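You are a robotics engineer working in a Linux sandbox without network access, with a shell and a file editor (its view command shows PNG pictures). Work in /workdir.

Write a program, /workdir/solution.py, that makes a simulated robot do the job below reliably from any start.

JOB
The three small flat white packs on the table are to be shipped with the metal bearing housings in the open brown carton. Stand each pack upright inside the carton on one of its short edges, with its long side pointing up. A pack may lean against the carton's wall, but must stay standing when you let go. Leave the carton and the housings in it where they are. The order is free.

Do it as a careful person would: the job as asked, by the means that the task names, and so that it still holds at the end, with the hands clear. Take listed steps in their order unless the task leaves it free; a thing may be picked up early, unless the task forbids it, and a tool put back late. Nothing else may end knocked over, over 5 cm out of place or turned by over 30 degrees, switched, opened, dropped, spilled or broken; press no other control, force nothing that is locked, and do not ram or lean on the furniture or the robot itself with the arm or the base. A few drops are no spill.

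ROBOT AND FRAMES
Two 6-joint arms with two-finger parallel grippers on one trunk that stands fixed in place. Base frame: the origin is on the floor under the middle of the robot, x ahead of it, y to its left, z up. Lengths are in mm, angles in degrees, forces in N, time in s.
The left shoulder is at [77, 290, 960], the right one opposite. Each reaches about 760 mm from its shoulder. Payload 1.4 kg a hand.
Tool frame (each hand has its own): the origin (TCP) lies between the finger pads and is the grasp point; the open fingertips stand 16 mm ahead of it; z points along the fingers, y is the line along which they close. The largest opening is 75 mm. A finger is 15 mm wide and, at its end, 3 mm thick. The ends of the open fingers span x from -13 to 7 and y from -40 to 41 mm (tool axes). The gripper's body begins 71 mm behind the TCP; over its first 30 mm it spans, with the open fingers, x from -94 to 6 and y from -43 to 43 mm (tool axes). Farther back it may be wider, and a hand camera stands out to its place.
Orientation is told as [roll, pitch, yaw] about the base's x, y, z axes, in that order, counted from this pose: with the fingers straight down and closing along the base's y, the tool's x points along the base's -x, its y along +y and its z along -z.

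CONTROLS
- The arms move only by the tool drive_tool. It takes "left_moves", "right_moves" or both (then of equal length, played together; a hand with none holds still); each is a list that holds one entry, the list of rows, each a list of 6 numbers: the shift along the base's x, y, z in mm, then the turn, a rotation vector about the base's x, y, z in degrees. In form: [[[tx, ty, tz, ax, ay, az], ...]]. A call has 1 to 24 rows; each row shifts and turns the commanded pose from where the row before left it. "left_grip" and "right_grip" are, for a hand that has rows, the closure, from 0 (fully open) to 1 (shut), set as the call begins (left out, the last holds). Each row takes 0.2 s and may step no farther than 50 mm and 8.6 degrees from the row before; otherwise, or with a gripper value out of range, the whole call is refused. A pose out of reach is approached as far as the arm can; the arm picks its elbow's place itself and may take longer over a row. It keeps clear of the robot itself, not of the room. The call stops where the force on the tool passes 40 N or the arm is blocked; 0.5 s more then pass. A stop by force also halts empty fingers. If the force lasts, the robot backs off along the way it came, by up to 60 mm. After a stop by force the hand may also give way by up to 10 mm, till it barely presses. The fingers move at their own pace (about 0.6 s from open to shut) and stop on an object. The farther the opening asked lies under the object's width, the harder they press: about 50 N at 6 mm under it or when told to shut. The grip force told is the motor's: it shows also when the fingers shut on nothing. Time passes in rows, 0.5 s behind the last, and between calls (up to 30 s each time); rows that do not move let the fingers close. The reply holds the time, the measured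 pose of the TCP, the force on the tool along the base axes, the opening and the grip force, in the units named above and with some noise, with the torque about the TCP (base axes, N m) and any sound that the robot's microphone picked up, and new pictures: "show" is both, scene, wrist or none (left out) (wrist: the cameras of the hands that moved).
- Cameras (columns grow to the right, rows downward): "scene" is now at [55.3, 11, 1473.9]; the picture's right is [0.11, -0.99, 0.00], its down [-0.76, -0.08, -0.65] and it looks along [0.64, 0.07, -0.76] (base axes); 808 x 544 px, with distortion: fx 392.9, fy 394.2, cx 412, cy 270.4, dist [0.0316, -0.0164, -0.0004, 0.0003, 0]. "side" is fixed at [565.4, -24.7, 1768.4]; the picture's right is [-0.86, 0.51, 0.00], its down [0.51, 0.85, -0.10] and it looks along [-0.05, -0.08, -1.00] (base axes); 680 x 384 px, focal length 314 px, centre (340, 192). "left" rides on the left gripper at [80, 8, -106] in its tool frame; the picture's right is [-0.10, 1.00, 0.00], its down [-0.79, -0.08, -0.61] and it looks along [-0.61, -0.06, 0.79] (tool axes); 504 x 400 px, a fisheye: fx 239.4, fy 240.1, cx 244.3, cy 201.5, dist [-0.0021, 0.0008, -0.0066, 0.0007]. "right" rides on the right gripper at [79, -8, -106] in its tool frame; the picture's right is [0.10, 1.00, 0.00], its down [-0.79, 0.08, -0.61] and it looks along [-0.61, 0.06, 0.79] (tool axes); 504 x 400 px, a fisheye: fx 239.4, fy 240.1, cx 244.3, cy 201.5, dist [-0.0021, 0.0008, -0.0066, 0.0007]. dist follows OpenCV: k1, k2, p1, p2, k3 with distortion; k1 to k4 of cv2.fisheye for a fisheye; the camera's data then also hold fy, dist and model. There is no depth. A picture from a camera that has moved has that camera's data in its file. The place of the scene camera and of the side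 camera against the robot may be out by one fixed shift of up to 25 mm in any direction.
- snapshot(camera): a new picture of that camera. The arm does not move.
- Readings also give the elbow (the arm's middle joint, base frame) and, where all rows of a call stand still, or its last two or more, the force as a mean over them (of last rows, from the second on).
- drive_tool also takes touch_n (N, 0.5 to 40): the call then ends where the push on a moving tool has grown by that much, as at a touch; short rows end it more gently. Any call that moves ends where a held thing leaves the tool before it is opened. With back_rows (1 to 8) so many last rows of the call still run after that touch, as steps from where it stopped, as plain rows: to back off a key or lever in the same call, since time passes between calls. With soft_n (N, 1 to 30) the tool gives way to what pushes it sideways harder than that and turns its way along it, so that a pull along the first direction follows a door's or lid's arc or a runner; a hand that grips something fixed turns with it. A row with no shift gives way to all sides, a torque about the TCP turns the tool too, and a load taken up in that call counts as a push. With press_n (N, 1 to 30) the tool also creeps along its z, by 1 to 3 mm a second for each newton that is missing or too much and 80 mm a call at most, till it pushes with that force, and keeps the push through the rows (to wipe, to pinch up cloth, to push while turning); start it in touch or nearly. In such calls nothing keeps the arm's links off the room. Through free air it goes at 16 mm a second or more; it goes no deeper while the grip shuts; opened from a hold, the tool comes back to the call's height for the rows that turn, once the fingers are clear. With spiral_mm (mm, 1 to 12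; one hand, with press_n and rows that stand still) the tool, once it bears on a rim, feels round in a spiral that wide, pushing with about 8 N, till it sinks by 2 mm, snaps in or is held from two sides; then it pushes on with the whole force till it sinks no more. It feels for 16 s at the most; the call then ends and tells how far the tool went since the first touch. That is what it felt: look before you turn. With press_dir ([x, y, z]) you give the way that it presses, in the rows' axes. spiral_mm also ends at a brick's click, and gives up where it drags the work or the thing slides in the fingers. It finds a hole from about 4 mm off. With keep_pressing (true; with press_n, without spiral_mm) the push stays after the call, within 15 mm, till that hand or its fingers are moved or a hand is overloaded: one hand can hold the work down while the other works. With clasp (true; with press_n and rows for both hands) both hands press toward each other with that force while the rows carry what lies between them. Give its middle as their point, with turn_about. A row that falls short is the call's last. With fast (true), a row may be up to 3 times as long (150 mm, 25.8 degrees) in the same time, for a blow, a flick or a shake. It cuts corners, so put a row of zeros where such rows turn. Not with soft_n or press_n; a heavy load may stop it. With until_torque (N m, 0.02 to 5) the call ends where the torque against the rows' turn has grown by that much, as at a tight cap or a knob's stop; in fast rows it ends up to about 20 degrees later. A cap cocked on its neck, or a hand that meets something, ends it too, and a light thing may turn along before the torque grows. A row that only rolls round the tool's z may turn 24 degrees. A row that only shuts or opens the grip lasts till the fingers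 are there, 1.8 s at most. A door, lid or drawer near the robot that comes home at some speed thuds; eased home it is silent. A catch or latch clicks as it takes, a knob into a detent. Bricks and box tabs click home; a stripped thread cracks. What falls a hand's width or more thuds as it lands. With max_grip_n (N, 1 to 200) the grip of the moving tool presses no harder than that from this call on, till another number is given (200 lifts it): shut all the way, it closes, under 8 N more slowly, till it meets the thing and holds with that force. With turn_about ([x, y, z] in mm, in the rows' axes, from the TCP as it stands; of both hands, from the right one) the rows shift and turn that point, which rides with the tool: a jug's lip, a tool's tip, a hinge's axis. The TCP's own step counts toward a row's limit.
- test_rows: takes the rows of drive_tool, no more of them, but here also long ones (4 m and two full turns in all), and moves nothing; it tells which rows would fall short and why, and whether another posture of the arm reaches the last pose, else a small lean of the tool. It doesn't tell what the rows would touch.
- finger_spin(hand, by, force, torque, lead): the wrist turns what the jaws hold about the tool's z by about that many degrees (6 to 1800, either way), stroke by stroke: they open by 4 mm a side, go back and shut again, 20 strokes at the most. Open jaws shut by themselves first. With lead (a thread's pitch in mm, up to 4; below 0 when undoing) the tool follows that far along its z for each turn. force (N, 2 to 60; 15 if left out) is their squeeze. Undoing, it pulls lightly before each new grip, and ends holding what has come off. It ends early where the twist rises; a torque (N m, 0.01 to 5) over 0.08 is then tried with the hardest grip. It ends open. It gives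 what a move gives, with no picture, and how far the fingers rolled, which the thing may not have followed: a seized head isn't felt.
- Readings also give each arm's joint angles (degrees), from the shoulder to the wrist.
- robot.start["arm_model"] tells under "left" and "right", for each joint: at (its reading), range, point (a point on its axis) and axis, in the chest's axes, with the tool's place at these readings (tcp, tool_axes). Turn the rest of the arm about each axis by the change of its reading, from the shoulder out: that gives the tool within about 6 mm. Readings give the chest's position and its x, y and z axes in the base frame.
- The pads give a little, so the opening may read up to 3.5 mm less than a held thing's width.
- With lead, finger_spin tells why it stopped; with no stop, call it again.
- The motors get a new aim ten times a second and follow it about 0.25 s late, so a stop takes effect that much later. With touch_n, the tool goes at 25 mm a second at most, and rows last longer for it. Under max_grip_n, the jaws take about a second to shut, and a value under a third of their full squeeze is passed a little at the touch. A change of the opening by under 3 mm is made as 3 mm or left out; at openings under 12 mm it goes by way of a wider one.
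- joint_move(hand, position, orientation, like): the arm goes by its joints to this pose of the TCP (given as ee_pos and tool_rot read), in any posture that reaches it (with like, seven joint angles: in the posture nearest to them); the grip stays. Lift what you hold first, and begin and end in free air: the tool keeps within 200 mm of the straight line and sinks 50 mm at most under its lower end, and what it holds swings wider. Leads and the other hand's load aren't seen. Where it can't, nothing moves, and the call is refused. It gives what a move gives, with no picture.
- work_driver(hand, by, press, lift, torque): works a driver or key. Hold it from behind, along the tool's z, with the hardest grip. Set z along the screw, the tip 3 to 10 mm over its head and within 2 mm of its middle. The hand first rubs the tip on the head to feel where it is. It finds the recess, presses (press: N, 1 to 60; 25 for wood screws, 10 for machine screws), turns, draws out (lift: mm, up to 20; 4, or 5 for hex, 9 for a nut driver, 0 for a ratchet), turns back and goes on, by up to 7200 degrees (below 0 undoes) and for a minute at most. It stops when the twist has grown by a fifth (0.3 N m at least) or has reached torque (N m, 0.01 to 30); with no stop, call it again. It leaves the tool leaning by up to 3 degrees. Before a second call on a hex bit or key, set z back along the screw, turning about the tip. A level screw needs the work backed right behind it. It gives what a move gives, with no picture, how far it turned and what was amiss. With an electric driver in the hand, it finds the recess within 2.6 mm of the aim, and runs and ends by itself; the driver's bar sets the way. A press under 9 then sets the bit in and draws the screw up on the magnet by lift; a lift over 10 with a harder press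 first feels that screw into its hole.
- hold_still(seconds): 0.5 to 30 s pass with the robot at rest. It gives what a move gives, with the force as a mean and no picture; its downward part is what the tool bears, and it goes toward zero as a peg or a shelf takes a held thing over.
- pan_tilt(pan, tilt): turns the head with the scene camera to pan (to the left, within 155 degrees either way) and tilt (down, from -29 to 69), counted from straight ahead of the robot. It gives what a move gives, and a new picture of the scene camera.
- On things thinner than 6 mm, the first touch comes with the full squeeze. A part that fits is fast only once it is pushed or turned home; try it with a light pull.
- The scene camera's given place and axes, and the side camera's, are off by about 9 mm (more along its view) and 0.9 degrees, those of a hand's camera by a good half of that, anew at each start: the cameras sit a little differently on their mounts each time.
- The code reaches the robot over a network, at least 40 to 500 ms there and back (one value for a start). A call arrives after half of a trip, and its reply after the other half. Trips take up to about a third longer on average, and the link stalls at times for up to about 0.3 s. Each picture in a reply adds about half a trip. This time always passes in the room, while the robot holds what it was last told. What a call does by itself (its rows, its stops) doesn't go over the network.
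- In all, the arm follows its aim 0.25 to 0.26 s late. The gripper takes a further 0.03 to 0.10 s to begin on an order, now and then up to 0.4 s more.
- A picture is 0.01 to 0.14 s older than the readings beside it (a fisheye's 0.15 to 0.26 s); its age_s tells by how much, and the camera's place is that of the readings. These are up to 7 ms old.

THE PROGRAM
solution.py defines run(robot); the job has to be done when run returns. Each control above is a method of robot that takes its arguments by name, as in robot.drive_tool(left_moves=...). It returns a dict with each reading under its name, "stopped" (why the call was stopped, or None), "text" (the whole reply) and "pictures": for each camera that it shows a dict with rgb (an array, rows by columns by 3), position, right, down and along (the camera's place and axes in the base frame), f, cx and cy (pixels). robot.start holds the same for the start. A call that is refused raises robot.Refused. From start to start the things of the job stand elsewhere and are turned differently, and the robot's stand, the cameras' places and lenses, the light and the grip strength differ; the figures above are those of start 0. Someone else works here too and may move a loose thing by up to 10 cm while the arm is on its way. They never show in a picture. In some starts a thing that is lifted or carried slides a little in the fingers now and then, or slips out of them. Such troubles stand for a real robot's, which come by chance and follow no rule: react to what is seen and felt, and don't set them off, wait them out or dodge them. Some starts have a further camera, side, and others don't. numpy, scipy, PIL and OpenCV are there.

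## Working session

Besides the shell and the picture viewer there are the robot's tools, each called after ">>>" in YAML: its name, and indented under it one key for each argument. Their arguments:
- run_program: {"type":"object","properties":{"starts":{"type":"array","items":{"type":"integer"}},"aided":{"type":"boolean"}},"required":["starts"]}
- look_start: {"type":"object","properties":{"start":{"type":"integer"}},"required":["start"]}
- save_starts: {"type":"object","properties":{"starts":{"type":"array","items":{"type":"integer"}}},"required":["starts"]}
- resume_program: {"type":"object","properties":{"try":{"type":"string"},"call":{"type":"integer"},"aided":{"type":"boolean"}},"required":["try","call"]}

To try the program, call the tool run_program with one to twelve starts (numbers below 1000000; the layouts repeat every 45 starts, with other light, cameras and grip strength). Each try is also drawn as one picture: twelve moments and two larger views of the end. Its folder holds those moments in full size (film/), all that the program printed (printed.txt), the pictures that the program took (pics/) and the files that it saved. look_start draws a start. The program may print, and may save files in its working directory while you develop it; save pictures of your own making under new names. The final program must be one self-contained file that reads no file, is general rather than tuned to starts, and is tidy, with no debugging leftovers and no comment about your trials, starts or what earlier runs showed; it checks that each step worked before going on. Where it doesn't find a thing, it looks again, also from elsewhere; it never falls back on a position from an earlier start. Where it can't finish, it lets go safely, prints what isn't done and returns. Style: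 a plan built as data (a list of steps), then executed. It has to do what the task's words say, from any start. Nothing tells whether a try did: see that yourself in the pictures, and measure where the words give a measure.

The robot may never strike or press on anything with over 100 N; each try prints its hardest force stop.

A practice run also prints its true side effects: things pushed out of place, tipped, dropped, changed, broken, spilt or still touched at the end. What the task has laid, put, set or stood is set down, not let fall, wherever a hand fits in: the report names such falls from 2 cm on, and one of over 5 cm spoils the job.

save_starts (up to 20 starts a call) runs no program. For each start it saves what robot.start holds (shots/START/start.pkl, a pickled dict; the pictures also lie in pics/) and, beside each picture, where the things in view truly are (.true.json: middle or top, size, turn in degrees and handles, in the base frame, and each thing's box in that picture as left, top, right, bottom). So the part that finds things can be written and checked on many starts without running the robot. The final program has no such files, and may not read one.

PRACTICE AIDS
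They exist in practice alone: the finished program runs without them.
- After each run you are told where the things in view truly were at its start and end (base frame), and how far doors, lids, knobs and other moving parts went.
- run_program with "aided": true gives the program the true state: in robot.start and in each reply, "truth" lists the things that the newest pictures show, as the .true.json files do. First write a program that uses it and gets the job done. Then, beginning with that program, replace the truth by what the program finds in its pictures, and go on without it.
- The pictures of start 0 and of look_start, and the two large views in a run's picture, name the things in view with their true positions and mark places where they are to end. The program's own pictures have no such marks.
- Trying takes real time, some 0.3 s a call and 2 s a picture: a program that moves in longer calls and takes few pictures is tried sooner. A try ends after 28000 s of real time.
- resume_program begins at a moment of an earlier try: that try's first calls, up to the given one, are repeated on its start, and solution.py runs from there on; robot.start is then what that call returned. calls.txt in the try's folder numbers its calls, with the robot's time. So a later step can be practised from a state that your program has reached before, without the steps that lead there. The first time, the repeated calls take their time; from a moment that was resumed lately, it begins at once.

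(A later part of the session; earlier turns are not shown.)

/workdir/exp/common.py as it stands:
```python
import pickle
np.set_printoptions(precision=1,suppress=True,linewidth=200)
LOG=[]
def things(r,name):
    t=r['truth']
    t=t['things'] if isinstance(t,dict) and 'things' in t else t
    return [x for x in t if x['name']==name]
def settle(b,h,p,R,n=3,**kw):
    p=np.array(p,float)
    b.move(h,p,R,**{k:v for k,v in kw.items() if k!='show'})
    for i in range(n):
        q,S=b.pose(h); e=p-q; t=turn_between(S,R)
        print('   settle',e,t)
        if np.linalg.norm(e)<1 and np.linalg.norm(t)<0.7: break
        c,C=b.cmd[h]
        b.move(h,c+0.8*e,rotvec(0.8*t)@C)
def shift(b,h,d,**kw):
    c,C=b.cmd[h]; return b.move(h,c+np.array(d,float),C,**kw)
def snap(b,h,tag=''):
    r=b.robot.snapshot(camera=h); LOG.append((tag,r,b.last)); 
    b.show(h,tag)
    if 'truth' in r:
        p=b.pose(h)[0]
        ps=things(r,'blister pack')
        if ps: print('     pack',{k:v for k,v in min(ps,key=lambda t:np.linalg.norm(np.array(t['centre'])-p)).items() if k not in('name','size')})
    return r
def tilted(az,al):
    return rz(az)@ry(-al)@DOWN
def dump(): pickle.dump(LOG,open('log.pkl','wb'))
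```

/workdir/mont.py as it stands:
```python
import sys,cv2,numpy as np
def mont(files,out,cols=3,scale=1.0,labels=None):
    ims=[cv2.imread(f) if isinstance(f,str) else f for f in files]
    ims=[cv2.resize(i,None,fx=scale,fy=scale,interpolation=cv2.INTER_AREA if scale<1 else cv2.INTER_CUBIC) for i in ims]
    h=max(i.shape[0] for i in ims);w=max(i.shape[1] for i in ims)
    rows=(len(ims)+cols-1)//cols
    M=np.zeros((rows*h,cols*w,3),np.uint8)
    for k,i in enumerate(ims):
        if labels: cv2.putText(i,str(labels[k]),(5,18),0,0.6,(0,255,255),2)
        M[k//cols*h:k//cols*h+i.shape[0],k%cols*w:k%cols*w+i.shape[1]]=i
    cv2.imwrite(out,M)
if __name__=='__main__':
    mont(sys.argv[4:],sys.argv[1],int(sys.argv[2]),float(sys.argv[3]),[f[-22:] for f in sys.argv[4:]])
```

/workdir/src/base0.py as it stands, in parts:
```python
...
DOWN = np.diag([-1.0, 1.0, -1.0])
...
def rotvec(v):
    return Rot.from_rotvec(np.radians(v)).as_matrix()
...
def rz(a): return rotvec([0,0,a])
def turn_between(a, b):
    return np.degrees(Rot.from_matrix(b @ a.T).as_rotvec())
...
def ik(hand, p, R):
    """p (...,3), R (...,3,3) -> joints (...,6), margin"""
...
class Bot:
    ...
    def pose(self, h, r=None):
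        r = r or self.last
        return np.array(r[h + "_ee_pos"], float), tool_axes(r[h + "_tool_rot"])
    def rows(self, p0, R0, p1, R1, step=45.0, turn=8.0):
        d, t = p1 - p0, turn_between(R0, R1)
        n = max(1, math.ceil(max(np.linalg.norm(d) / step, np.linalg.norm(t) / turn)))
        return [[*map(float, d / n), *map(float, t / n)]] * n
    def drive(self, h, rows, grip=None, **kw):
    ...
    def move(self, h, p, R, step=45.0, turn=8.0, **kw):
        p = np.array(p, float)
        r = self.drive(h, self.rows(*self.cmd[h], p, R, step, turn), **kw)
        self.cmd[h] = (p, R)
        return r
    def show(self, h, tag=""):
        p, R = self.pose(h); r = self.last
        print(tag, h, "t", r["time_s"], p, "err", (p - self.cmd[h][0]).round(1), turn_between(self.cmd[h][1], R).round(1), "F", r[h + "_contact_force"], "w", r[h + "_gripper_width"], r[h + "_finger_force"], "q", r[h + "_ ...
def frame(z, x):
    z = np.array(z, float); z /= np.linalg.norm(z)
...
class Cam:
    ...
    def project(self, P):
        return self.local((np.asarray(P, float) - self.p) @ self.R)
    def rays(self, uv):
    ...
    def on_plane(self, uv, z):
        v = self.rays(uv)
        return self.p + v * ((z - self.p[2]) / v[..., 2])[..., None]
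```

```bash
cd /workdir; cat > src/vis0.py <<'E'
TABLE = 750.0
PACK = np.array([70.0, 50.0, 16.0])
def sample(img, uv):
    uv = np.asarray(uv, np.float32)
    flat = uv.reshape(-1, uv.shape[-2], 2)
    out = cv2.remap(img, flat[..., 0], flat[..., 1], cv2.INTER_LINEAR, borderMode=cv2.BORDER_REPLICATE)
    return out.reshape(uv.shape[:-1] + img.shape[2:])
def whiteness(rgb):
    return cv2.GaussianBlur(rgb.min(2).astype(np.float32), (0, 0), 0.7)
def outline(corners, step, inset=2.0):
    P, T = [], []
    for a, b in zip(corners, np.roll(corners, -1, 0)):
        n = np.linalg.norm(b - a); t = (b - a) / n
        for s in np.linspace(inset, n - inset, max(2, int(n / step))):
            P.append(a + s * t); T.append(t)
    return np.array(P), np.array(T)
def find_cards(cam):
    w = whiteness(cam.rgb); found = []
    for level in np.arange(235, 55, -12):
        n, lab, st, _ = cv2.connectedComponentsWithStats((w > level).astype(np.uint8))
        for i in range(1, n):
            x, y, bw, bh, a = st[i]
            if a < 80 or a > 40000: continue
            c = max(cv2.findContours((lab[y:y + bh, x:x + bw] == i).astype(np.uint8), cv2.RETR_EXTERNAL, cv2.CHAIN_APPROX_NONE)[0], key=len)[:, 0] + [x, y]
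            v = cam.rays(c)
            if (v[:, 2] > -0.15 * np.linalg.norm(v, axis=1)).any(): continue
            P = cam.on_plane(c, TABLE + PACK[2])[:, :2].astype(np.float32)
            (cx, cy), (l, b), ang = cv2.minAreaRect(P)
            if l < b: l, b, ang = b, l, ang + 90
            fill = cv2.contourArea(P) / max(l * b, 1)
            err = max(abs(l / 70 - 1), abs(b / 50 - 1), 1 - fill)
            if err < 0.3: found.append((err, np.array([cx, cy]), ang, l, b))
    out = []
    for f in sorted(found, key=lambda f: f[0]):
        if all(np.linalg.norm(f[1] - g[1]) > 35 for g in out): out.append(f)
    return out
def moved(cam, x, about):
    import copy
    c = copy.copy(cam); R = rotvec(x[3:6])
    c.p = about + R @ (cam.p - about) + x[:3]; c.R = R @ cam.R
    return c
def fit_card(cam, xy, yaw, sig=(15, 15, 10, 3, 3, 30)):
    w = whiteness(cam.rgb)
    corners = np.array([[35, 25, 0], [35, -25, 0], [-35, -25, 0], [-35, 25, 0.0]]) @ rz(yaw).T + [*xy, TABLE + 16]
    P, T = outline(corners, 3); N = np.cross([0, 0, 1], T)
    x = np.zeros(6); sig = np.array(sig, float); about = cam.p
    for reach in (12, 8, 5, 3, 3):
        c = moved(cam, x, about); uv = c.project(P); t = c.project(P + T) - uv; t /= np.linalg.norm(t, axis=1)[:, None]
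        n = t[:, ::-1] * [1, -1]; n *= np.sign(((c.project(P + N) - uv) * n).sum(1))[:, None]
        s = np.arange(-reach - 1, reach + 1.01, 0.5)
        prof = sum(sample(w, uv[:, None] + s[:, None] * n[:, None] + k * t[:, None]) for k in (-1, 0, 1)) / 3
        g = (prof[:, :-2] - prof[:, 2:]) * prof[:, :-2] ** 2
        i = g[:, 1:-1].argmax(1) + 1; k = np.arange(len(P))
        d = prof[:, :-2] - prof[:, 2:]
        for _ in range(2):
            i = np.clip(i + (d[k, np.minimum(i + 1, d.shape[1] - 1)] > d[k, i]), 1, d.shape[1] - 2)
        a, b_, e = d[k, i - 1], d[k, i], d[k, i + 1]
        off = s[i + 1] + 0.5 * np.clip(0.5 * (a - e) / np.minimum(a - 2 * b_ + e, -1e-3), -1, 1)
        tgt = uv + off[:, None] * n; ok = b_ > 3
        for _ in range(4):
            f = lambda x: ((moved(cam, x, about).project(P) - tgt) * n).sum(1)
            r = f(x); J = np.stack([(f(x + 0.05 * e) - r) / 0.05 for e in np.eye(6)], 1)
            wt = ok / (1 + (r / max(0.5, reach / 5)) ** 2) / 1.0
            x = x - np.linalg.solve(J.T * wt @ J + np.diag(sig ** -2), J.T * wt @ r + x / sig ** 2)
    return moved(cam, x, about), x, (ok & (np.abs(r) < 1)).mean()
E
cat > t_card.py <<'E'
import pickle
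exec(open('src/base0.py').read()+open('src/vis0.py').read())
np.set_printoptions(precision=1,suppress=True,linewidth=200)
for f,idx in (('runs/007_start17/log.pkl',(0,1,15,16)),('runs/006_start8/log.pkl',(0,3,4,5))):
  L=pickle.load(open(f,'rb'))
  for i in idx:
    cam=Cam(L[i][1]['pictures']['left'])
    tr=[t for t in L[i][1]['truth'] if t['name']=='blister pack']
    for e,xy,a,l,b in find_cards(cam):
        t=min(tr,key=lambda t:np.linalg.norm(xy-t['centre'][:2]))
        c,x,q=fit_card(cam,xy,a)
        print(i,round(e,2),xy,round(a),round(l),round(b),'true',t['centre'],t['yaw'],x,round(q,2))
E
python3 t_card.py
```

```text
0 0.06 [ 430.6 -240.5] 170 72 49 true [437.0, -239.0, 758.0] 174.0 [ 8.7 -7.1 -9.  -0.6  1.2 -0. ] 1.0
0 0.07 [507.8 188.8] 161 74 53 true [479.0, 175.0, 758.0] -16.0 [ 25.5  22.2 -11.1  -1.9   2.1   0.4] 0.95
0 0.26 [ 532.1 -511.5] 170 70 37 true [437.0, -239.0, 758.0] 174.0 [ 0.1 25.6 -7.7 -1.9  0.8 -0.4] 0.79
1 0.06 [ 430.6 -240.6] 170 72 49 true [437.0, -239.0, 758.0] 174.0 [ 8.7 -7.2 -9.3 -0.6  1.1 -0. ] 1.0
1 0.07 [507.8 189. ] 161 74 53 true [479.0, 175.0, 758.0] -16.0 [ 25.9  22.  -11.1  -1.9   2.1   0.5] 0.95
1 0.26 [ 531.5 -511.3] 170 71 37 true [437.0, -239.0, 758.0] 174.0 [-1.6 26.2 -8.3 -2.   0.8 -0.1] 0.78
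15 0.09 [387.5 149.6] 21 76 52 true [375.0, 136.0, 758.0] 23.0 [ 11.2  15.9 -10.8  -2.3   0.8   0.4] 1.0
15 0.09 [505.2 188.8] 161 75 55 true [479.0, 175.0, 758.0] -16.0 [27.1 23.9 -8.8 -2.6  1.6 -0. ] 1.0
16 0.09 [387.5 149.6] 21 76 52 true [375.0, 136.0, 758.0] 23.0 [ 11.2  15.9 -10.7  -2.3   0.8   0.4] 1.0
16 0.09 [505.2 188.7] 162 75 55 true [479.0, 175.0, 758.0] -16.0 [27.4 23.6 -8.5 -2.7  1.6  0.1] 1.0
0 0.27 [ 476.5 -229.6] 118 72 52 true [473.0, -223.0, 758.0] -61.0 [ 1.   2.7 -2.5 -0.6 -0.4 -0.5] 0.69
3 0.04 [491.7 144.8] 177 72 52 true [481.0, 139.0, 758.0] 178.0 [ 1.2  4.8 -2.5 -0.7 -0.1 -0.4] 1.0
3 0.09 [659.1 225.8] 25 72 50 true [643.0, 218.0, 758.0] 25.0 [ 9.   7.8 -1.6 -1.  -0.1  0.3] 1.0
3 0.28 [403.3 557.4] 90 71 42 true [643.0, 218.0, 758.0] 25.0 [ 8.2 48.7 19.  -3.3 -0.9 -1.6] 0.74
4 0.1 [535.5 151. ] 177 68 49 true [532.0, 157.0, 758.0] 179.0 [-3.5  5.2 -0.1 -0.8 -0.3 -0.9] 1.0
5 0.27 [533.1 152. ] 179 76 46 true [532.0, 157.0, 758.0] 179.0 [-22.5   1.7  10.4  -1.7   0.8   0. ] 0.76
```

```bash
cd /workdir; python3 - <<'E'
s=open('src/base0.py').read()
s=s.replace('''        r = self.drive(h, self.rows(*self.cmd[h], p, R, step, turn), **kw)
        self.cmd[h] = (p, R)
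''','''        r = self.drive(h, self.rows(*self.cmd[h], p, R, step, turn), **kw)
        self.cmd[h] = (p, R)
        if r["stopped"] or "out of reach" in r["text"]:
            print("SHORT", [l for l in r["text"].split("\\n") if "reach" in l])
            self.cmd[h] = self.pose(h)
''')
open('src/base0.py','w').write(s)
E
cat >> exp/common.py <<'E'
def see_pack(b,h,guess,tag='see'):
    r=snap(b,h,tag); cam=Cam(r['pictures'][h])
    c=[f for f in find_cards(cam) if np.linalg.norm(f[1]-guess[:2])<130]
    f=min(c,key=lambda f:np.linalg.norm(f[1]-guess[:2]))
    c2,x,q=fit_card(cam,f[1],f[2])
    p,R=b.pose(h); E=c2.R@cam.R.T
    print('     card',f[1],round(f[2],1),x,round(q,2))
    return np.r_[f[1],758.],f[2],(c2.p+E@(p-cam.p),E@R)
def correct(b,h,now,want,**kw):
    c,C=b.cmd[h]; d=want[0]-now[0]; t=turn_between(now[1],want[1]); print('     corr',d,t)
    return b.move(h,c+d,rotvec(t)@C,**kw)
def pick(b,h,pk,al,inset=9,force=5):
    C=np.array(pk['centre']); az=(pk['yaw']+90)%180-90
    def want(C,az,back):
        R=tilted(az,al); return C-rz(az)@[35-inset,0,0]+[0,0,2.5]-R[:,2]*(9+back)+R[:,0]*2,R
    p,R=want(C,az,60); b.move(h,p+[0,0,90],R); 
    for back in (60,35,35,20,20):
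        C,a,now=see_pack(b,h,C); az=(a-az+90)%180-90+az
        correct(b,h,now,want(C,az,back),step=25)
    C,a,now=see_pack(b,h,C); az=(a-az+90)%180-90+az
    correct(b,h,now,want(C,az,0),step=8); snap(b,h,'at')
    b.drive(h,[[0]*6]*8,grip=1,max_grip_n=force); snap(b,h,'grip')
    return az
E
cat > exp/e4.py <<'E'
def run(robot):
    b = Bot(robot); h='left'
    b.move(h,(288,170,1000),DOWN); shift(b,'right',(-30,-100,60))
    snap(b,h,'open'); b.drive(h,[[0]*6]*4,grip=0.7); snap(b,h,'part'); b.drive(h,[[0]*6]*4,grip=0)
    pk=min(things(robot.start,'blister pack'),key=lambda t:np.linalg.norm(np.array(t['centre'][:2])-[480,175]))
    az=pick(b,h,pk,35)
    shift(b,h,(0,0,30),step=10); snap(b,h,'lift')
    shift(b,h,(0,0,45),step=10); snap(b,h,'lift')
    for f in (3,2,1):
        b.drive(h,[[0]*6]*6,grip=1,max_grip_n=f); snap(b,h,'grip%d'%f)
    b.last=robot.hold_still(seconds=5); snap(b,h,'wait')
    r=robot.snapshot(camera='scene')
    dump()
E
cat src/base0.py src/vis0.py exp/common.py exp/e4.py > solution.py
```

```text
(no output)
```

>>> run_program:
  starts: [17]
  aided: true

```text
start 17: the program ran to its end; ended at 40 s after 35 calls; force stops 0; side effects: none; picture: runs/008_start17/film.png
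truly, at the start (base frame, mm): blister pack middle [437.0, -239.0, 758.0], turned 174.0 degrees; housing carton top [358.0, -24.0, 753.0], turned 17.0 degrees; blister pack middle [479.0, 175.0, 758.0], turned -16.0 degrees; blister pack middle [375.0, 136.0, 758.0], turned 23.0 degrees; bearing in the bearing housing middle [347.0, 1.0, 776.0], slid to 0.0 (shut 0.0, open 7.0); bearing in the bearing housing middle [289.0, -16.0, 776.0], slid to 0.0 (shut 0.0, open 7.0); open carton middle [358.0, -24.0, 806.0], turned 17.0 degrees; bearing in the bearing housing middle [410.0, 24.0, 776.0], slid to 0.0 (shut 0.0, open 7.0); bearing housing middle [347.0, 1.0, 763.0], turned 17.0 degrees; bearing housing middle [289.0, -16.0, 763.0], turned 17.0 degrees; bearing housing middle [410.0, 24.0, 763.0], turned 16.0 degrees; roll of hazard tape middle [273.0, 325.0, 774.0], turned -90.0 degrees; bearing in the bearing housing middle [369.0, -49.0, 776.0], slid to 0.0 (shut 0.0, open 7.0); bearing in the bearing housing middle [299.0, -68.0, 776.0], slid to 0.0 (shut 0.0, open 7.0); bearing housing middle [369.0, -49.0, 763.0], turned 17.0 degrees; bearing in the bearing housing middle [427.0, -33.0, 776.0], slid to 0.0 (shut 0.0, open 7.0)
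truly, at the end (base frame, mm): blister pack middle [437.0, -239.0, 758.0], turned 174.0 degrees; housing carton top [358.0, -24.0, 753.0], turned 17.0 degrees; blister pack middle [453.0, 181.0, 758.0], turned -1.0 degrees; blister pack middle [375.0, 136.0, 758.0], turned 23.0 degrees; bearing in the bearing housing middle [410.0, 24.0, 776.0], slid to 0.0 (shut 0.0, open 7.0); bearing housing middle [410.0, 24.0, 763.0], turned 16.0 degrees; bearing in the bearing housing middle [347.0, 1.0, 776.0], slid to 0.0 (shut 0.0, open 7.0); bearing housing middle [347.0, 1.0, 763.0], turned 17.0 degrees; roll of hazard tape middle [273.0, 325.0, 774.0], turned -90.0 degrees; bearing in the bearing housing middle [427.0, -33.0, 776.0], slid to 0.0 (shut 0.0, open 7.0); open carton middle [358.0, -24.0, 806.0], turned 17.0 degrees; bearing housing middle [427.0, -33.0, 763.0], turned 18.0 degrees; bearing in the bearing housing middle [369.0, -49.0, 776.0], slid to 0.0 (shut 0.0, open 7.0); bearing housing middle [369.0, -49.0, 763.0], turned 17.0 degrees; bearing in the bearing housing middle [289.0, -16.0, 776.0], slid to 0.0 (shut 0.0, open 7.0); bearing housing middle [289.0, -16.0, 763.0], turned 17.0 degrees
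truly, parts that move: bearing in the bearing housing slides from 0 (shut) to 7 (open) mm: 0 at the start, 0 to 0 on the way, 0 at the end
] 1.0
     corr [4.3 0.5 1. ] [-0.6 -0.2 -0.1]
see left t 16.1 [431.3 186.6 787.9] err [-0.3 -0.3  1.7] [ 0.1 -0.1 -0.2] F [-2.7, 0.6, 2.7] w 74.8 0.0 q [18.3, 23.0, 0.0, 131.1, -9.6, 92.7, -1.5]
     pack {'centre': [479.0, 175.0, 758.0], 'yaw': -16.0, 'tilt': 0, 'foot_top_z': [750.0, 766.0]}
     card [482.4 174.3] 162.2 [12.3  0.6 -3.3 -3.   1.2 -0.1] 1.0
     corr [  8.5  -0.5 -17.8] [0.3 0.3 0.2]
at left t 17.8 [437.  186.2 769.3] err [-3.1 -0.2  0.9] [ 0.2  0.5 -0.1] F [-3.0, 1.0, 1.8] w 74.8 0.0 q [18.1, 27.6, 0.0, 129.4, -11.6, 92.7, -1.4]
     pack {'centre': [479.0, 175.0, 758.0], 'yaw': -16.0, 'tilt': 0, 'foot_top_z': [750.0, 766.0]}
grip left t 22.3 [439.4 185.7 770.1] err [-0.7 -0.7  1.7] [-0.1 -0.1 -0.2] F [-1.0, 0.2, 1.4] w 49.5 6.8 q [18.0, 27.7, 0.0, 129.4, -12.3, 92.6, -1.4]
     pack {'centre': [479.0, 174.0, 758.0], 'yaw': -15.0, 'tilt': 0, 'foot_top_z': [750.0, 766.0]}
lift left t 23.9 [435.  187.7 791.7] err [-5.1  1.3 -6.7] [ 0.2  1.  -0.1] F [2.5, -3.0, -4.5] w 49.5 6.5 q [17.9, 23.3, 0.0, 128.5, -5.9, 92.5, -1.5]
     pack {'centre': [474.0, 176.0, 778.0], 'yaw': -15.0, 'tilt': 1, 'foot_top_z': [770.0, 787.0]}
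stopped stopped in row 5 (left hand): the held thing left the tool; the commanded pose is now the measured one
SHORT []
lift left t 26.7 [436.8 185.4 837.9] err [0. 0. 0.] [0. 0. 0.] F [0.6, -0.4, -1.1] w 30.2 0.0 q [18.1, 16.2, 0.0, 124.8, 4.7, 92.5, -1.3]
     pack {'centre': [453.0, 181.0, 758.0], 'yaw': -1.0, 'tilt': 0, 'foot_top_z': [750.0, 766.0]}
grip3 left t 29.0 [436.8 185.5 837.8] err [ 0.   0.1 -0.1] [ 0.   0.1 -0. ] F [0.0, -0.1, 0.1] w 0.0 42.5 q [18.1, 16.2, 0.0, 124.8, 4.7, 92.5, -1.3]
     pack {'centre': [453.0, 181.0, 758.0], 'yaw': -1.0, 'tilt': 0, 'foot_top_z': [750.0, 766.0]}
grip2 left t 31.2 [436.7 185.5 837.8] err [-0.1  0.1 -0.1] [ 0.   0.1 -0. ] F [0.1, 0.5, -0.4] w 0.0 42.4 q [18.1, 16.2, 0.0, 124.8, 4.7, 92.5, -1.3]
     pack {'centre': [453.0, 181.0, 758.0], 'yaw': -1.0, 'tilt': 0, 'foot_top_z': [750.0, 766.0]}
grip1 left t 33.5 [436.7 185.4 837.8] err [-0.1  0.  -0.1] [ 0.   0.1 -0. ] F [0.5, 1.3, 0.2] w 0.0 42.6 q [18.1, 16.2, 0.0, 124.8, 4.7, 92.5, -1.3]
     pack {'centre': [453.0, 181.0, 758.0], 'yaw': -1.0, 'tilt': 0, 'foot_top_z': [750.0, 766.0]}
wait left t 39.6 [436.7 185.4 837.8] err [-0.1  0.  -0.1] [ 0.   0.1 -0. ] F [0.1, -0.5, -0.8] w 0.0 42.2 q [18.1, 16.2, 0.0, 124.8, 4.7, 92.5, -1.3]
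     pack {'centre': [453.0, 181.0, 758.0], 'yaw': -1.0, 'tilt': 0, 'foot_top_z': [750.0, 766.0]}
```

```bash
cd /workdir; cat > showlog.py <<'E'
import sys,pickle,numpy as np,cv2
from mont import mont
L=pickle.load(open(sys.argv[1]+'/log.pkl','rb'))
idx=[int(i) for i in sys.argv[4:]] or range(len(L))
print([(i,l[0]) for i,l in enumerate(L)])
mont([(255*(list(L[i][1]['pictures'].values())[0]['rgb'][...,::-1]/255.)**0.7).astype(np.uint8).copy() for i in idx],'v/a.png',int(sys.argv[2]),float(sys.argv[3]),[f'{i} {L[i][0]}' for i in idx])
E
python3 showlog.py runs/008_start17 3 1.25 1 5 8 9 10 11
```

```text
[(0, 'open'), (1, 'part'), (2, 'see'), (3, 'see'), (4, 'see'), (5, 'see'), (6, 'see'), (7, 'see'), (8, 'at'), (9, 'grip'), (10, 'lift'), (11, 'lift'), (12, 'grip3'), (13, 'grip2'), (14, 'grip1'), (15, 'wait')]
```

View /workdir/v/a.png

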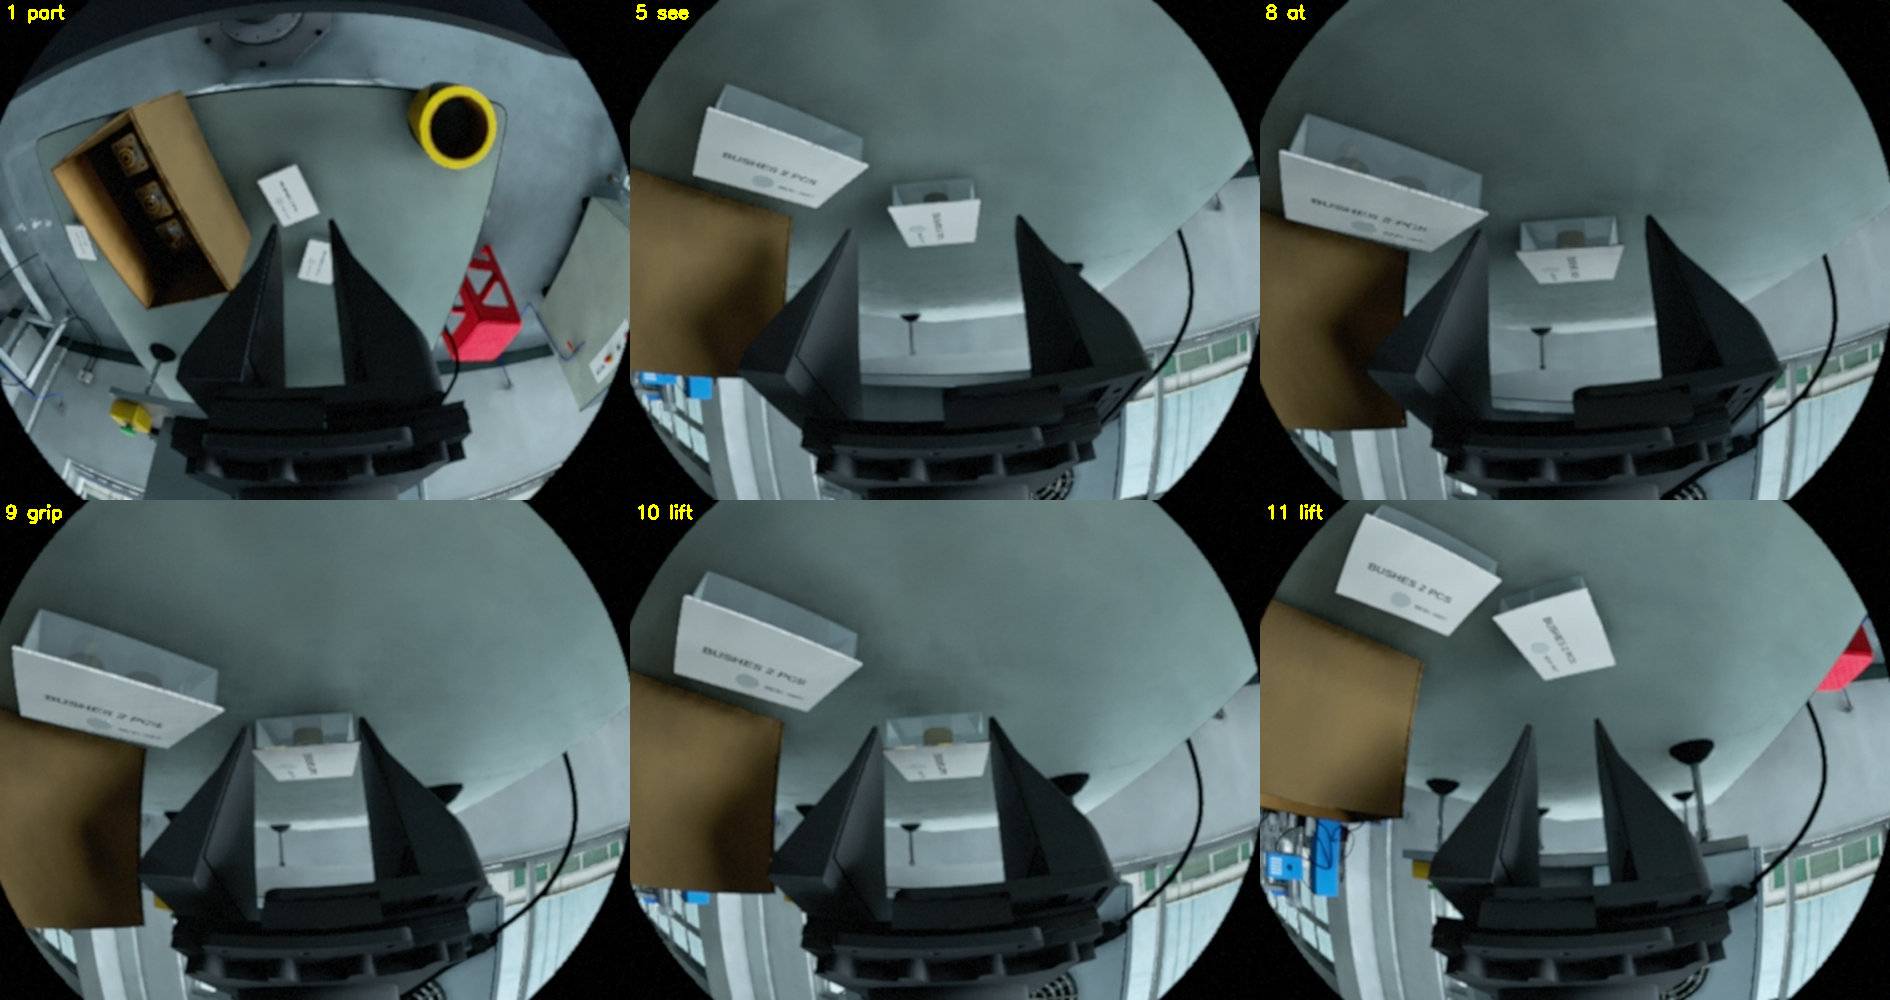

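```bash
cd /workdir; cat > exp/e4.py <<'E'
def run(robot):
    b = Bot(robot); h='left'
    b.move(h,(288,170,1000),DOWN); shift(b,'right',(-30,-100,60))
    pk=min(things(robot.start,'blister pack'),key=lambda t:np.linalg.norm(np.array(t['centre'][:2])-[480,175]))
    az=pick(b,h,pk,45)
    shift(b,h,(0,0,30),step=10); snap(b,h,'lift')
    shift(b,h,(0,0,45),step=10); snap(b,h,'lift')
    for f in (2,1):
        b.drive(h,[[0]*6]*6,grip=1,max_grip_n=f); snap(b,h,'grip%d'%f)
    b.drive(h,[[0]*6]*6,grip=1,max_grip_n=5)
    c,C=b.cmd[h]
    b.move(h,np.array([330,230,850]),tilted(az,-10),turn=5); snap(b,h,'turn1')
    b.move(h,np.array([300,230,840]),tilted(az,-25),turn=5); snap(b,h,'turn2')
    dump()
    print('\n'*3)
E
cat src/base0.py src/vis0.py exp/common.py exp/e4.py > solution.py; python3 - <<'E'
import sys; sys.path.insert(0,'/workdir')
from solution import *
for p,a in (((330,230,850),-10),((300,230,840),-25),((300,230,820),-45)): print(ik('left',p,tilted(-16,a)))
E
```

```text
(array([ 14.8,  27. , 104.1,  58.8,  90.2,  -1.1]), np.float64(29.172892555588334))
(array([16.2, 36.5, 99.1, 69.4, 89.9,  0.2]), np.float64(18.577791399221084))
(array([16.2, 57.6, 80.6, 86.8, 89.9,  0.1]), np.float64(1.1801640094958543))
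```

>>> run_program:
  starts: [62,107]
  aided: true

```text
start 62: the program crashed; ended at 10 s after 10 calls; force stops 0; side effects: none; picture: runs/009_start62/film.png
truly, at the start (base frame, mm): blister pack middle [437.0, -239.0, 758.0], turned 174.0 degrees; housing carton top [358.0, -24.0, 753.0], turned 17.0 degrees; blister pack middle [479.0, 175.0, 758.0], turned -16.0 degrees; blister pack middle [375.0, 136.0, 758.0], turned 23.0 degrees; bearing in the bearing housing middle [299.0, -68.0, 776.0], slid to 0.0 (shut 0.0, open 7.0); open carton middle [358.0, -24.0, 806.0], turned 17.0 degrees; bearing in the bearing housing middle [369.0, -49.0, 776.0], slid to 0.0 (shut 0.0, open 7.0); bearing housing middle [299.0, -68.0, 763.0], turned 15.0 degrees; bearing in the bearing housing middle [289.0, -16.0, 776.0], slid to 0.0 (shut 0.0, open 7.0); bearing housing middle [369.0, -49.0, 763.0], turned 17.0 degrees; bearing in the bearing housing middle [347.0, 1.0, 776.0], slid to 0.0 (shut 0.0, open 7.0); bearing housing middle [289.0, -16.0, 763.0], turned 17.0 degrees; bearing housing middle [347.0, 1.0, 763.0], turned 17.0 degrees; bearing in the bearing housing middle [427.0, -33.0, 776.0], slid to 0.0 (shut 0.0, open 7.0); bearing housing middle [427.0, -33.0, 763.0], turned 18.0 degrees; bearing in the bearing housing middle [410.0, 24.0, 776.0], slid to 0.0 (shut 0.0, open 7.0)
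truly, at the end (base frame, mm): blister pack middle [437.0, -239.0, 758.0], turned 174.0 degrees; housing carton top [358.0, -24.0, 753.0], turned 17.0 degrees; blister pack middle [479.0, 175.0, 758.0], turned -16.0 degrees; blister pack middle [375.0, 136.0, 758.0], turned 23.0 degrees; bearing in the bearing housing middle [347.0, 1.0, 776.0], slid to 0.0 (shut 0.0, open 7.0); bearing housing middle [347.0, 1.0, 763.0], turned 17.0 degrees; bearing in the bearing housing middle [410.0, 24.0, 776.0], slid to 0.0 (shut 0.0, open 7.0); bearing housing middle [410.0, 24.0, 763.0], turned 16.0 degrees; bearing in the bearing housing middle [289.0, -16.0, 776.0], slid to 0.0 (shut 0.0, open 7.0); bearing housing middle [289.0, -16.0, 763.0], turned 17.0 degrees; open carton middle [358.0, -24.0, 806.0], turned 17.0 degrees; bearing in the bearing housing middle [369.0, -49.0, 776.0], slid to 0.0 (shut 0.0, open 7.0); bearing housing middle [369.0, -49.0, 763.0], turned 17.0 degrees; bearing in the bearing housing middle [427.0, -33.0, 776.0], slid to 0.0 (shut 0.0, open 7.0); bearing housing middle [427.0, -33.0, 763.0], turned 18.0 degrees; bearing in the bearing housing middle [299.0, -68.0, 776.0], slid to 0.0 (shut 0.0, open 7.0)
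truly, parts that move: bearing in the bearing housing slides from 0 (shut) to 7 (open) mm: 0 at the start, 0 to 0 on the way, 0 at the end
see left t 4.7 [406.9 196.  903.2] err [ 1.2 -0.   5.3] [-0.  -0.4  0.1] F [-0.9, -2.7, 3.6] w 75.0 0.0 q [16.9, -4.3, 0.0, 136.5, 2.4, 90.8, 0.7]
     pack {'centre': [375.0, 136.0, 758.0], 'yaw': 23.0, 'tilt': 0, 'foot_top_z': [750.0, 766.0]}
     card [493.3 181.1] 162.8 [ 8.5  8.  -6.9 -2.9  0.5 -0.6] 1.0
     corr [  5.7   1.8 -89.7] [ 2.9 -0.1 -0.6]
see left t 6.5 [412.8 198.  811.4] err [1.3 0.2 3.2] [-0.5 -0.4  0.2] F [0.1, 0.9, 2.4] w 75.0 0.0 q [17.4, 13.3, 0.0, 144.4, -22.5, 92.4, -1.1]
     pack {'centre': [479.0, 175.0, 758.0], 'yaw': -16.0, 'tilt': 0, 'foot_top_z': [750.0, 766.0]}
     card [502.4 168. ] 162.9 [19.1 -0.6 -5.9 -3.3  1.  -0.4] 1.0
     corr [ 15.3 -10.1 -15.7] [ 0.8 -0.6 -0.3]
see left t 7.8 [421.1 191.  790.5] err [-5.7  3.3 -2. ] [-0.4  0.7  0.1] F [-3.0, 1.9, 1.9] w 75.0 0.0 q [18.4, 19.8, 0.0, 142.3, -26.1, 93.4, -1.1]
     pack {'centre': [479.0, 175.0, 758.0], 'yaw': -16.0, 'tilt': 0, 'foot_top_z': [750.0, 766.0]}
     card [386.5 131.4] 17.4 [12.7  3.2 -6.9 -3.   0.8 -4.1] 1.0
     corr [-99.3 -70.5   5.6] [-0.1 -0.8 38.4]
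see left t 9.8 [325.4 117.7 799.5] err [-2.2  0.5  1.4] [-0.5  0.4 -0.2] F [-1.3, 4.0, 0.3] w 75.0 0.1 q [49.6, 19.0, 0.0, 133.6, 12.3, 132.8, 63.7]
     pack {'centre': [375.0, 136.0, 758.0], 'yaw': 23.0, 'tilt': 0, 'foot_top_z': [750.0, 766.0]}
Traceback (most recent call last):
  File "solution.py", line 243, in run
    az=pick(b,h,pk,45)
  File "solution.py", line 233, in pick
    C,a,now=see_pack(b,h,C); az=(a-az+90)%180-90+az
            ~~~~~~~~^^^^^^^
  File "solution.py", line 219, in see_pack
    f=min(c,key=lambda f:np.linalg.norm(f[1]-guess[:2]))
ValueError: min() iterable argument is empty

start 107: the program ran to its end; ended at 30 s after 31 calls; force stops 0; side effects: blister is still touched; picture: runs/009_start107/film.png
truly, at the start (base frame, mm): blister pack middle [437.0, -239.0, 758.0], turned 174.0 degrees; housing carton top [358.0, -24.0, 753.0], turned 17.0 degrees; blister pack middle [479.0, 175.0, 758.0], turned -16.0 degrees; blister pack middle [375.0, 136.0, 758.0], turned 23.0 degrees; roll of hazard tape middle [273.0, 325.0, 774.0], turned -90.0 degrees; bearing in the bearing housing middle [410.0, 24.0, 776.0], slid to 0.0 (shut 0.0, open 7.0); bearing in the bearing housing middle [347.0, 1.0, 776.0], slid to 0.0 (shut 0.0, open 7.0); bearing housing middle [410.0, 24.0, 763.0], turned 16.0 degrees; bearing housing middle [347.0, 1.0, 763.0], turned 17.0 degrees; open carton middle [358.0, -24.0, 806.0], turned 17.0 degrees; bearing in the bearing housing middle [289.0, -16.0, 776.0], slid to 0.0 (shut 0.0, open 7.0); bearing housing middle [289.0, -16.0, 763.0], turned 17.0 degrees; bearing in the bearing housing middle [427.0, -33.0, 776.0], slid to 0.0 (shut 0.0, open 7.0); bearing in the bearing housing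 middle [369.0, -49.0, 776.0], slid to 0.0 (shut 0.0, open 7.0); bearing housing middle [427.0, -33.0, 763.0], turned 18.0 degrees; bearing housing middle [369.0, -49.0, 763.0], turned 17.0 degrees
truly, at the end (base frame, mm): blister pack middle [437.0, -239.0, 758.0], turned 174.0 degrees; housing carton top [358.0, -24.0, 753.0], turned 17.0 degrees; blister pack middle [308.0, 227.0, 795.0], turned -11.0 degrees; blister pack middle [375.0, 136.0, 758.0], turned 23.0 degrees; roll of hazard tape middle [273.0, 325.0, 774.0], turned -90.0 degrees; bearing in the bearing housing middle [347.0, 1.0, 776.0], slid to 0.0 (shut 0.0, open 7.0); bearing in the bearing housing middle [410.0, 24.0, 776.0], slid to 0.0 (shut 0.0, open 7.0); bearing housing middle [347.0, 1.0, 763.0], turned 17.0 degrees; bearing housing middle [410.0, 24.0, 763.0], turned 16.0 degrees; bearing in the bearing housing middle [289.0, -16.0, 776.0], slid to 0.0 (shut 0.0, open 7.0); bearing housing middle [289.0, -16.0, 763.0], turned 17.0 degrees; open carton middle [358.0, -24.0, 806.0], turned 17.0 degrees; bearing in the bearing housing middle [369.0, -49.0, 776.0], slid to 0.0 (shut 0.0, open 7.0); bearing housing middle [369.0, -49.0, 763.0], turned 17.0 degrees; bearing in the bearing housing middle [427.0, -33.0, 776.0], slid to 0.0 (shut 0.0, open 7.0); bearing housing middle [427.0, -33.0, 763.0], turned 18.0 degrees
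truly, parts that move: bearing in the bearing housing slides from 0 (shut) to 7 (open) mm: 0 at the start, 0 to 0 on the way, 0 at the end
_z': [750.0, 766.0]}
     card [473.9 176.2] 163.2 [ 3.1  3.7 -1.5 -2.8  0.4 -0.5] 1.0
     corr [ 1.9  1.8 -2.8] [-0.6  0.5  0.4]
see left t 9.8 [426.3 188.4 780.5] err [-1.1  0.1  1.9] [ 0.2 -0.1 -0.1] F [-5.0, 0.4, 2.3] w 74.9 0.0 q [18.5, 23.1, 0.0, 141.7, -29.4, 93.5, -0.5]
     pack {'centre': [479.0, 175.0, 758.0], 'yaw': -16.0, 'tilt': 0, 'foot_top_z': [750.0, 766.0]}
     card [473.9 176. ] 162.9 [ 2.4  4.7 -2.  -3.1  0.3 -0.7] 0.97
     corr [ 13.6  -4.7 -14.7] [ 0.3  0.2 -0.1]
at left t 11.2 [437.  185.2 764.6] err [-3.9  1.6  0.8] [0.1 0.2 0.1] F [-5.0, 0.7, 4.6] w 74.9 0.1 q [18.5, 28.2, 0.0, 138.7, -31.1, 93.5, -0.5]
     pack {'centre': [479.0, 175.0, 758.0], 'yaw': -16.0, 'tilt': 0, 'foot_top_z': [750.0, 766.0]}
grip left t 15.2 [440.8 183.5 764.9] err [-0.1 -0.1  1.1] [ 0.  -0.1 -0. ] F [-1.9, 0.1, 1.0] w 49.7 9.0 q [18.5, 28.6, 0.0, 138.1, -31.2, 93.6, -0.5]
     pack {'centre': [479.0, 174.0, 758.0], 'yaw': -14.0, 'tilt': 0, 'foot_top_z': [750.0, 766.0]}
lift left t 16.6 [435.5 185.8 786.7] err [-5.4  2.2 -7.1] [ 0.5  1.1 -0. ] F [1.5, -0.3, -5.1] w 49.7 9.5 q [18.5, 22.9, 0.0, 137.7, -23.7, 93.5, -0.5]
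     pack {'centre': [473.0, 175.0, 779.0], 'yaw': -14.0, 'tilt': 1, 'foot_top_z': [770.0, 788.0]}
lift left t 18.4 [436.3 185.  831.5] err [-4.6  1.4 -7.3] [ 0.5  1.2 -0.1] F [-0.7, 0.6, -3.2] w 49.7 9.5 q [18.5, 14.0, 0.0, 135.0, -12.1, 93.5, -0.5]
     pack {'centre': [474.0, 175.0, 823.0], 'yaw': -14.0, 'tilt': 1, 'foot_top_z': [814.0, 832.0]}
grip2 left t 20.4 [436.9 185.3 832.4] err [-4.   1.7 -6.4] [ 0.4  1.  -0. ] F [1.7, -0.8, -2.1] w 49.9 6.1 q [18.5, 13.9, 0.0, 135.0, -12.3, 93.5, -0.6]
     pack {'centre': [475.0, 175.0, 824.0], 'yaw': -14.0, 'tilt': 1, 'foot_top_z': [815.0, 833.0]}
grip1 left t 23.2 [436.6 183.9 832.9] err [-4.3  0.3 -5.9] [ 0.2  1.2 -0.2] F [-0.9, 0.9, -2.8] w 49.9 5.7 q [18.6, 13.9, 0.0, 134.8, -11.9, 93.3, -0.5]
     pack {'centre': [474.0, 175.0, 824.0], 'yaw': -14.0, 'tilt': 1, 'foot_top_z': [815.0, 833.0]}
turn1 left t 28.1 [328.4 228.4 850.9] err [-1.6 -1.6  0.9] [ 0.1 -0.3 -0.2] F [-3.4, -0.1, 1.7] w 49.9 5.6 q [15.5, 26.5, 0.0, 104.7, 58.6, 90.5, -1.8]
     pack {'centre': [346.0, 222.0, 811.0], 'yaw': -13.0, 'tilt': 54, 'foot_top_z': [778.0, 844.0]}
turn2 left t 29.6 [300.1 229.8 839.7] err [ 0.1 -0.2 -0.3] [-0.3 -0.9 -0.2] F [-4.5, 2.0, 0.1] w 49.9 5.5 q [16.6, 35.8, 0.0, 99.8, 68.5, 90.3, -0.6]
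     pack {'centre': [308.0, 227.0, 795.0], 'yaw': -11.0, 'tilt': 68, 'foot_top_z': [759.0, 831.0]}
```

```bash
cd /workdir; python3 showlog.py runs/009_start107 3 1.25 4 5 9 11 12 13
```

```text
[(0, 'see'), (1, 'see'), (2, 'see'), (3, 'see'), (4, 'see'), (5, 'see'), (6, 'at'), (7, 'grip'), (8, 'lift'), (9, 'lift'), (10, 'grip2'), (11, 'grip1'), (12, 'turn1'), (13, 'turn2')]
```

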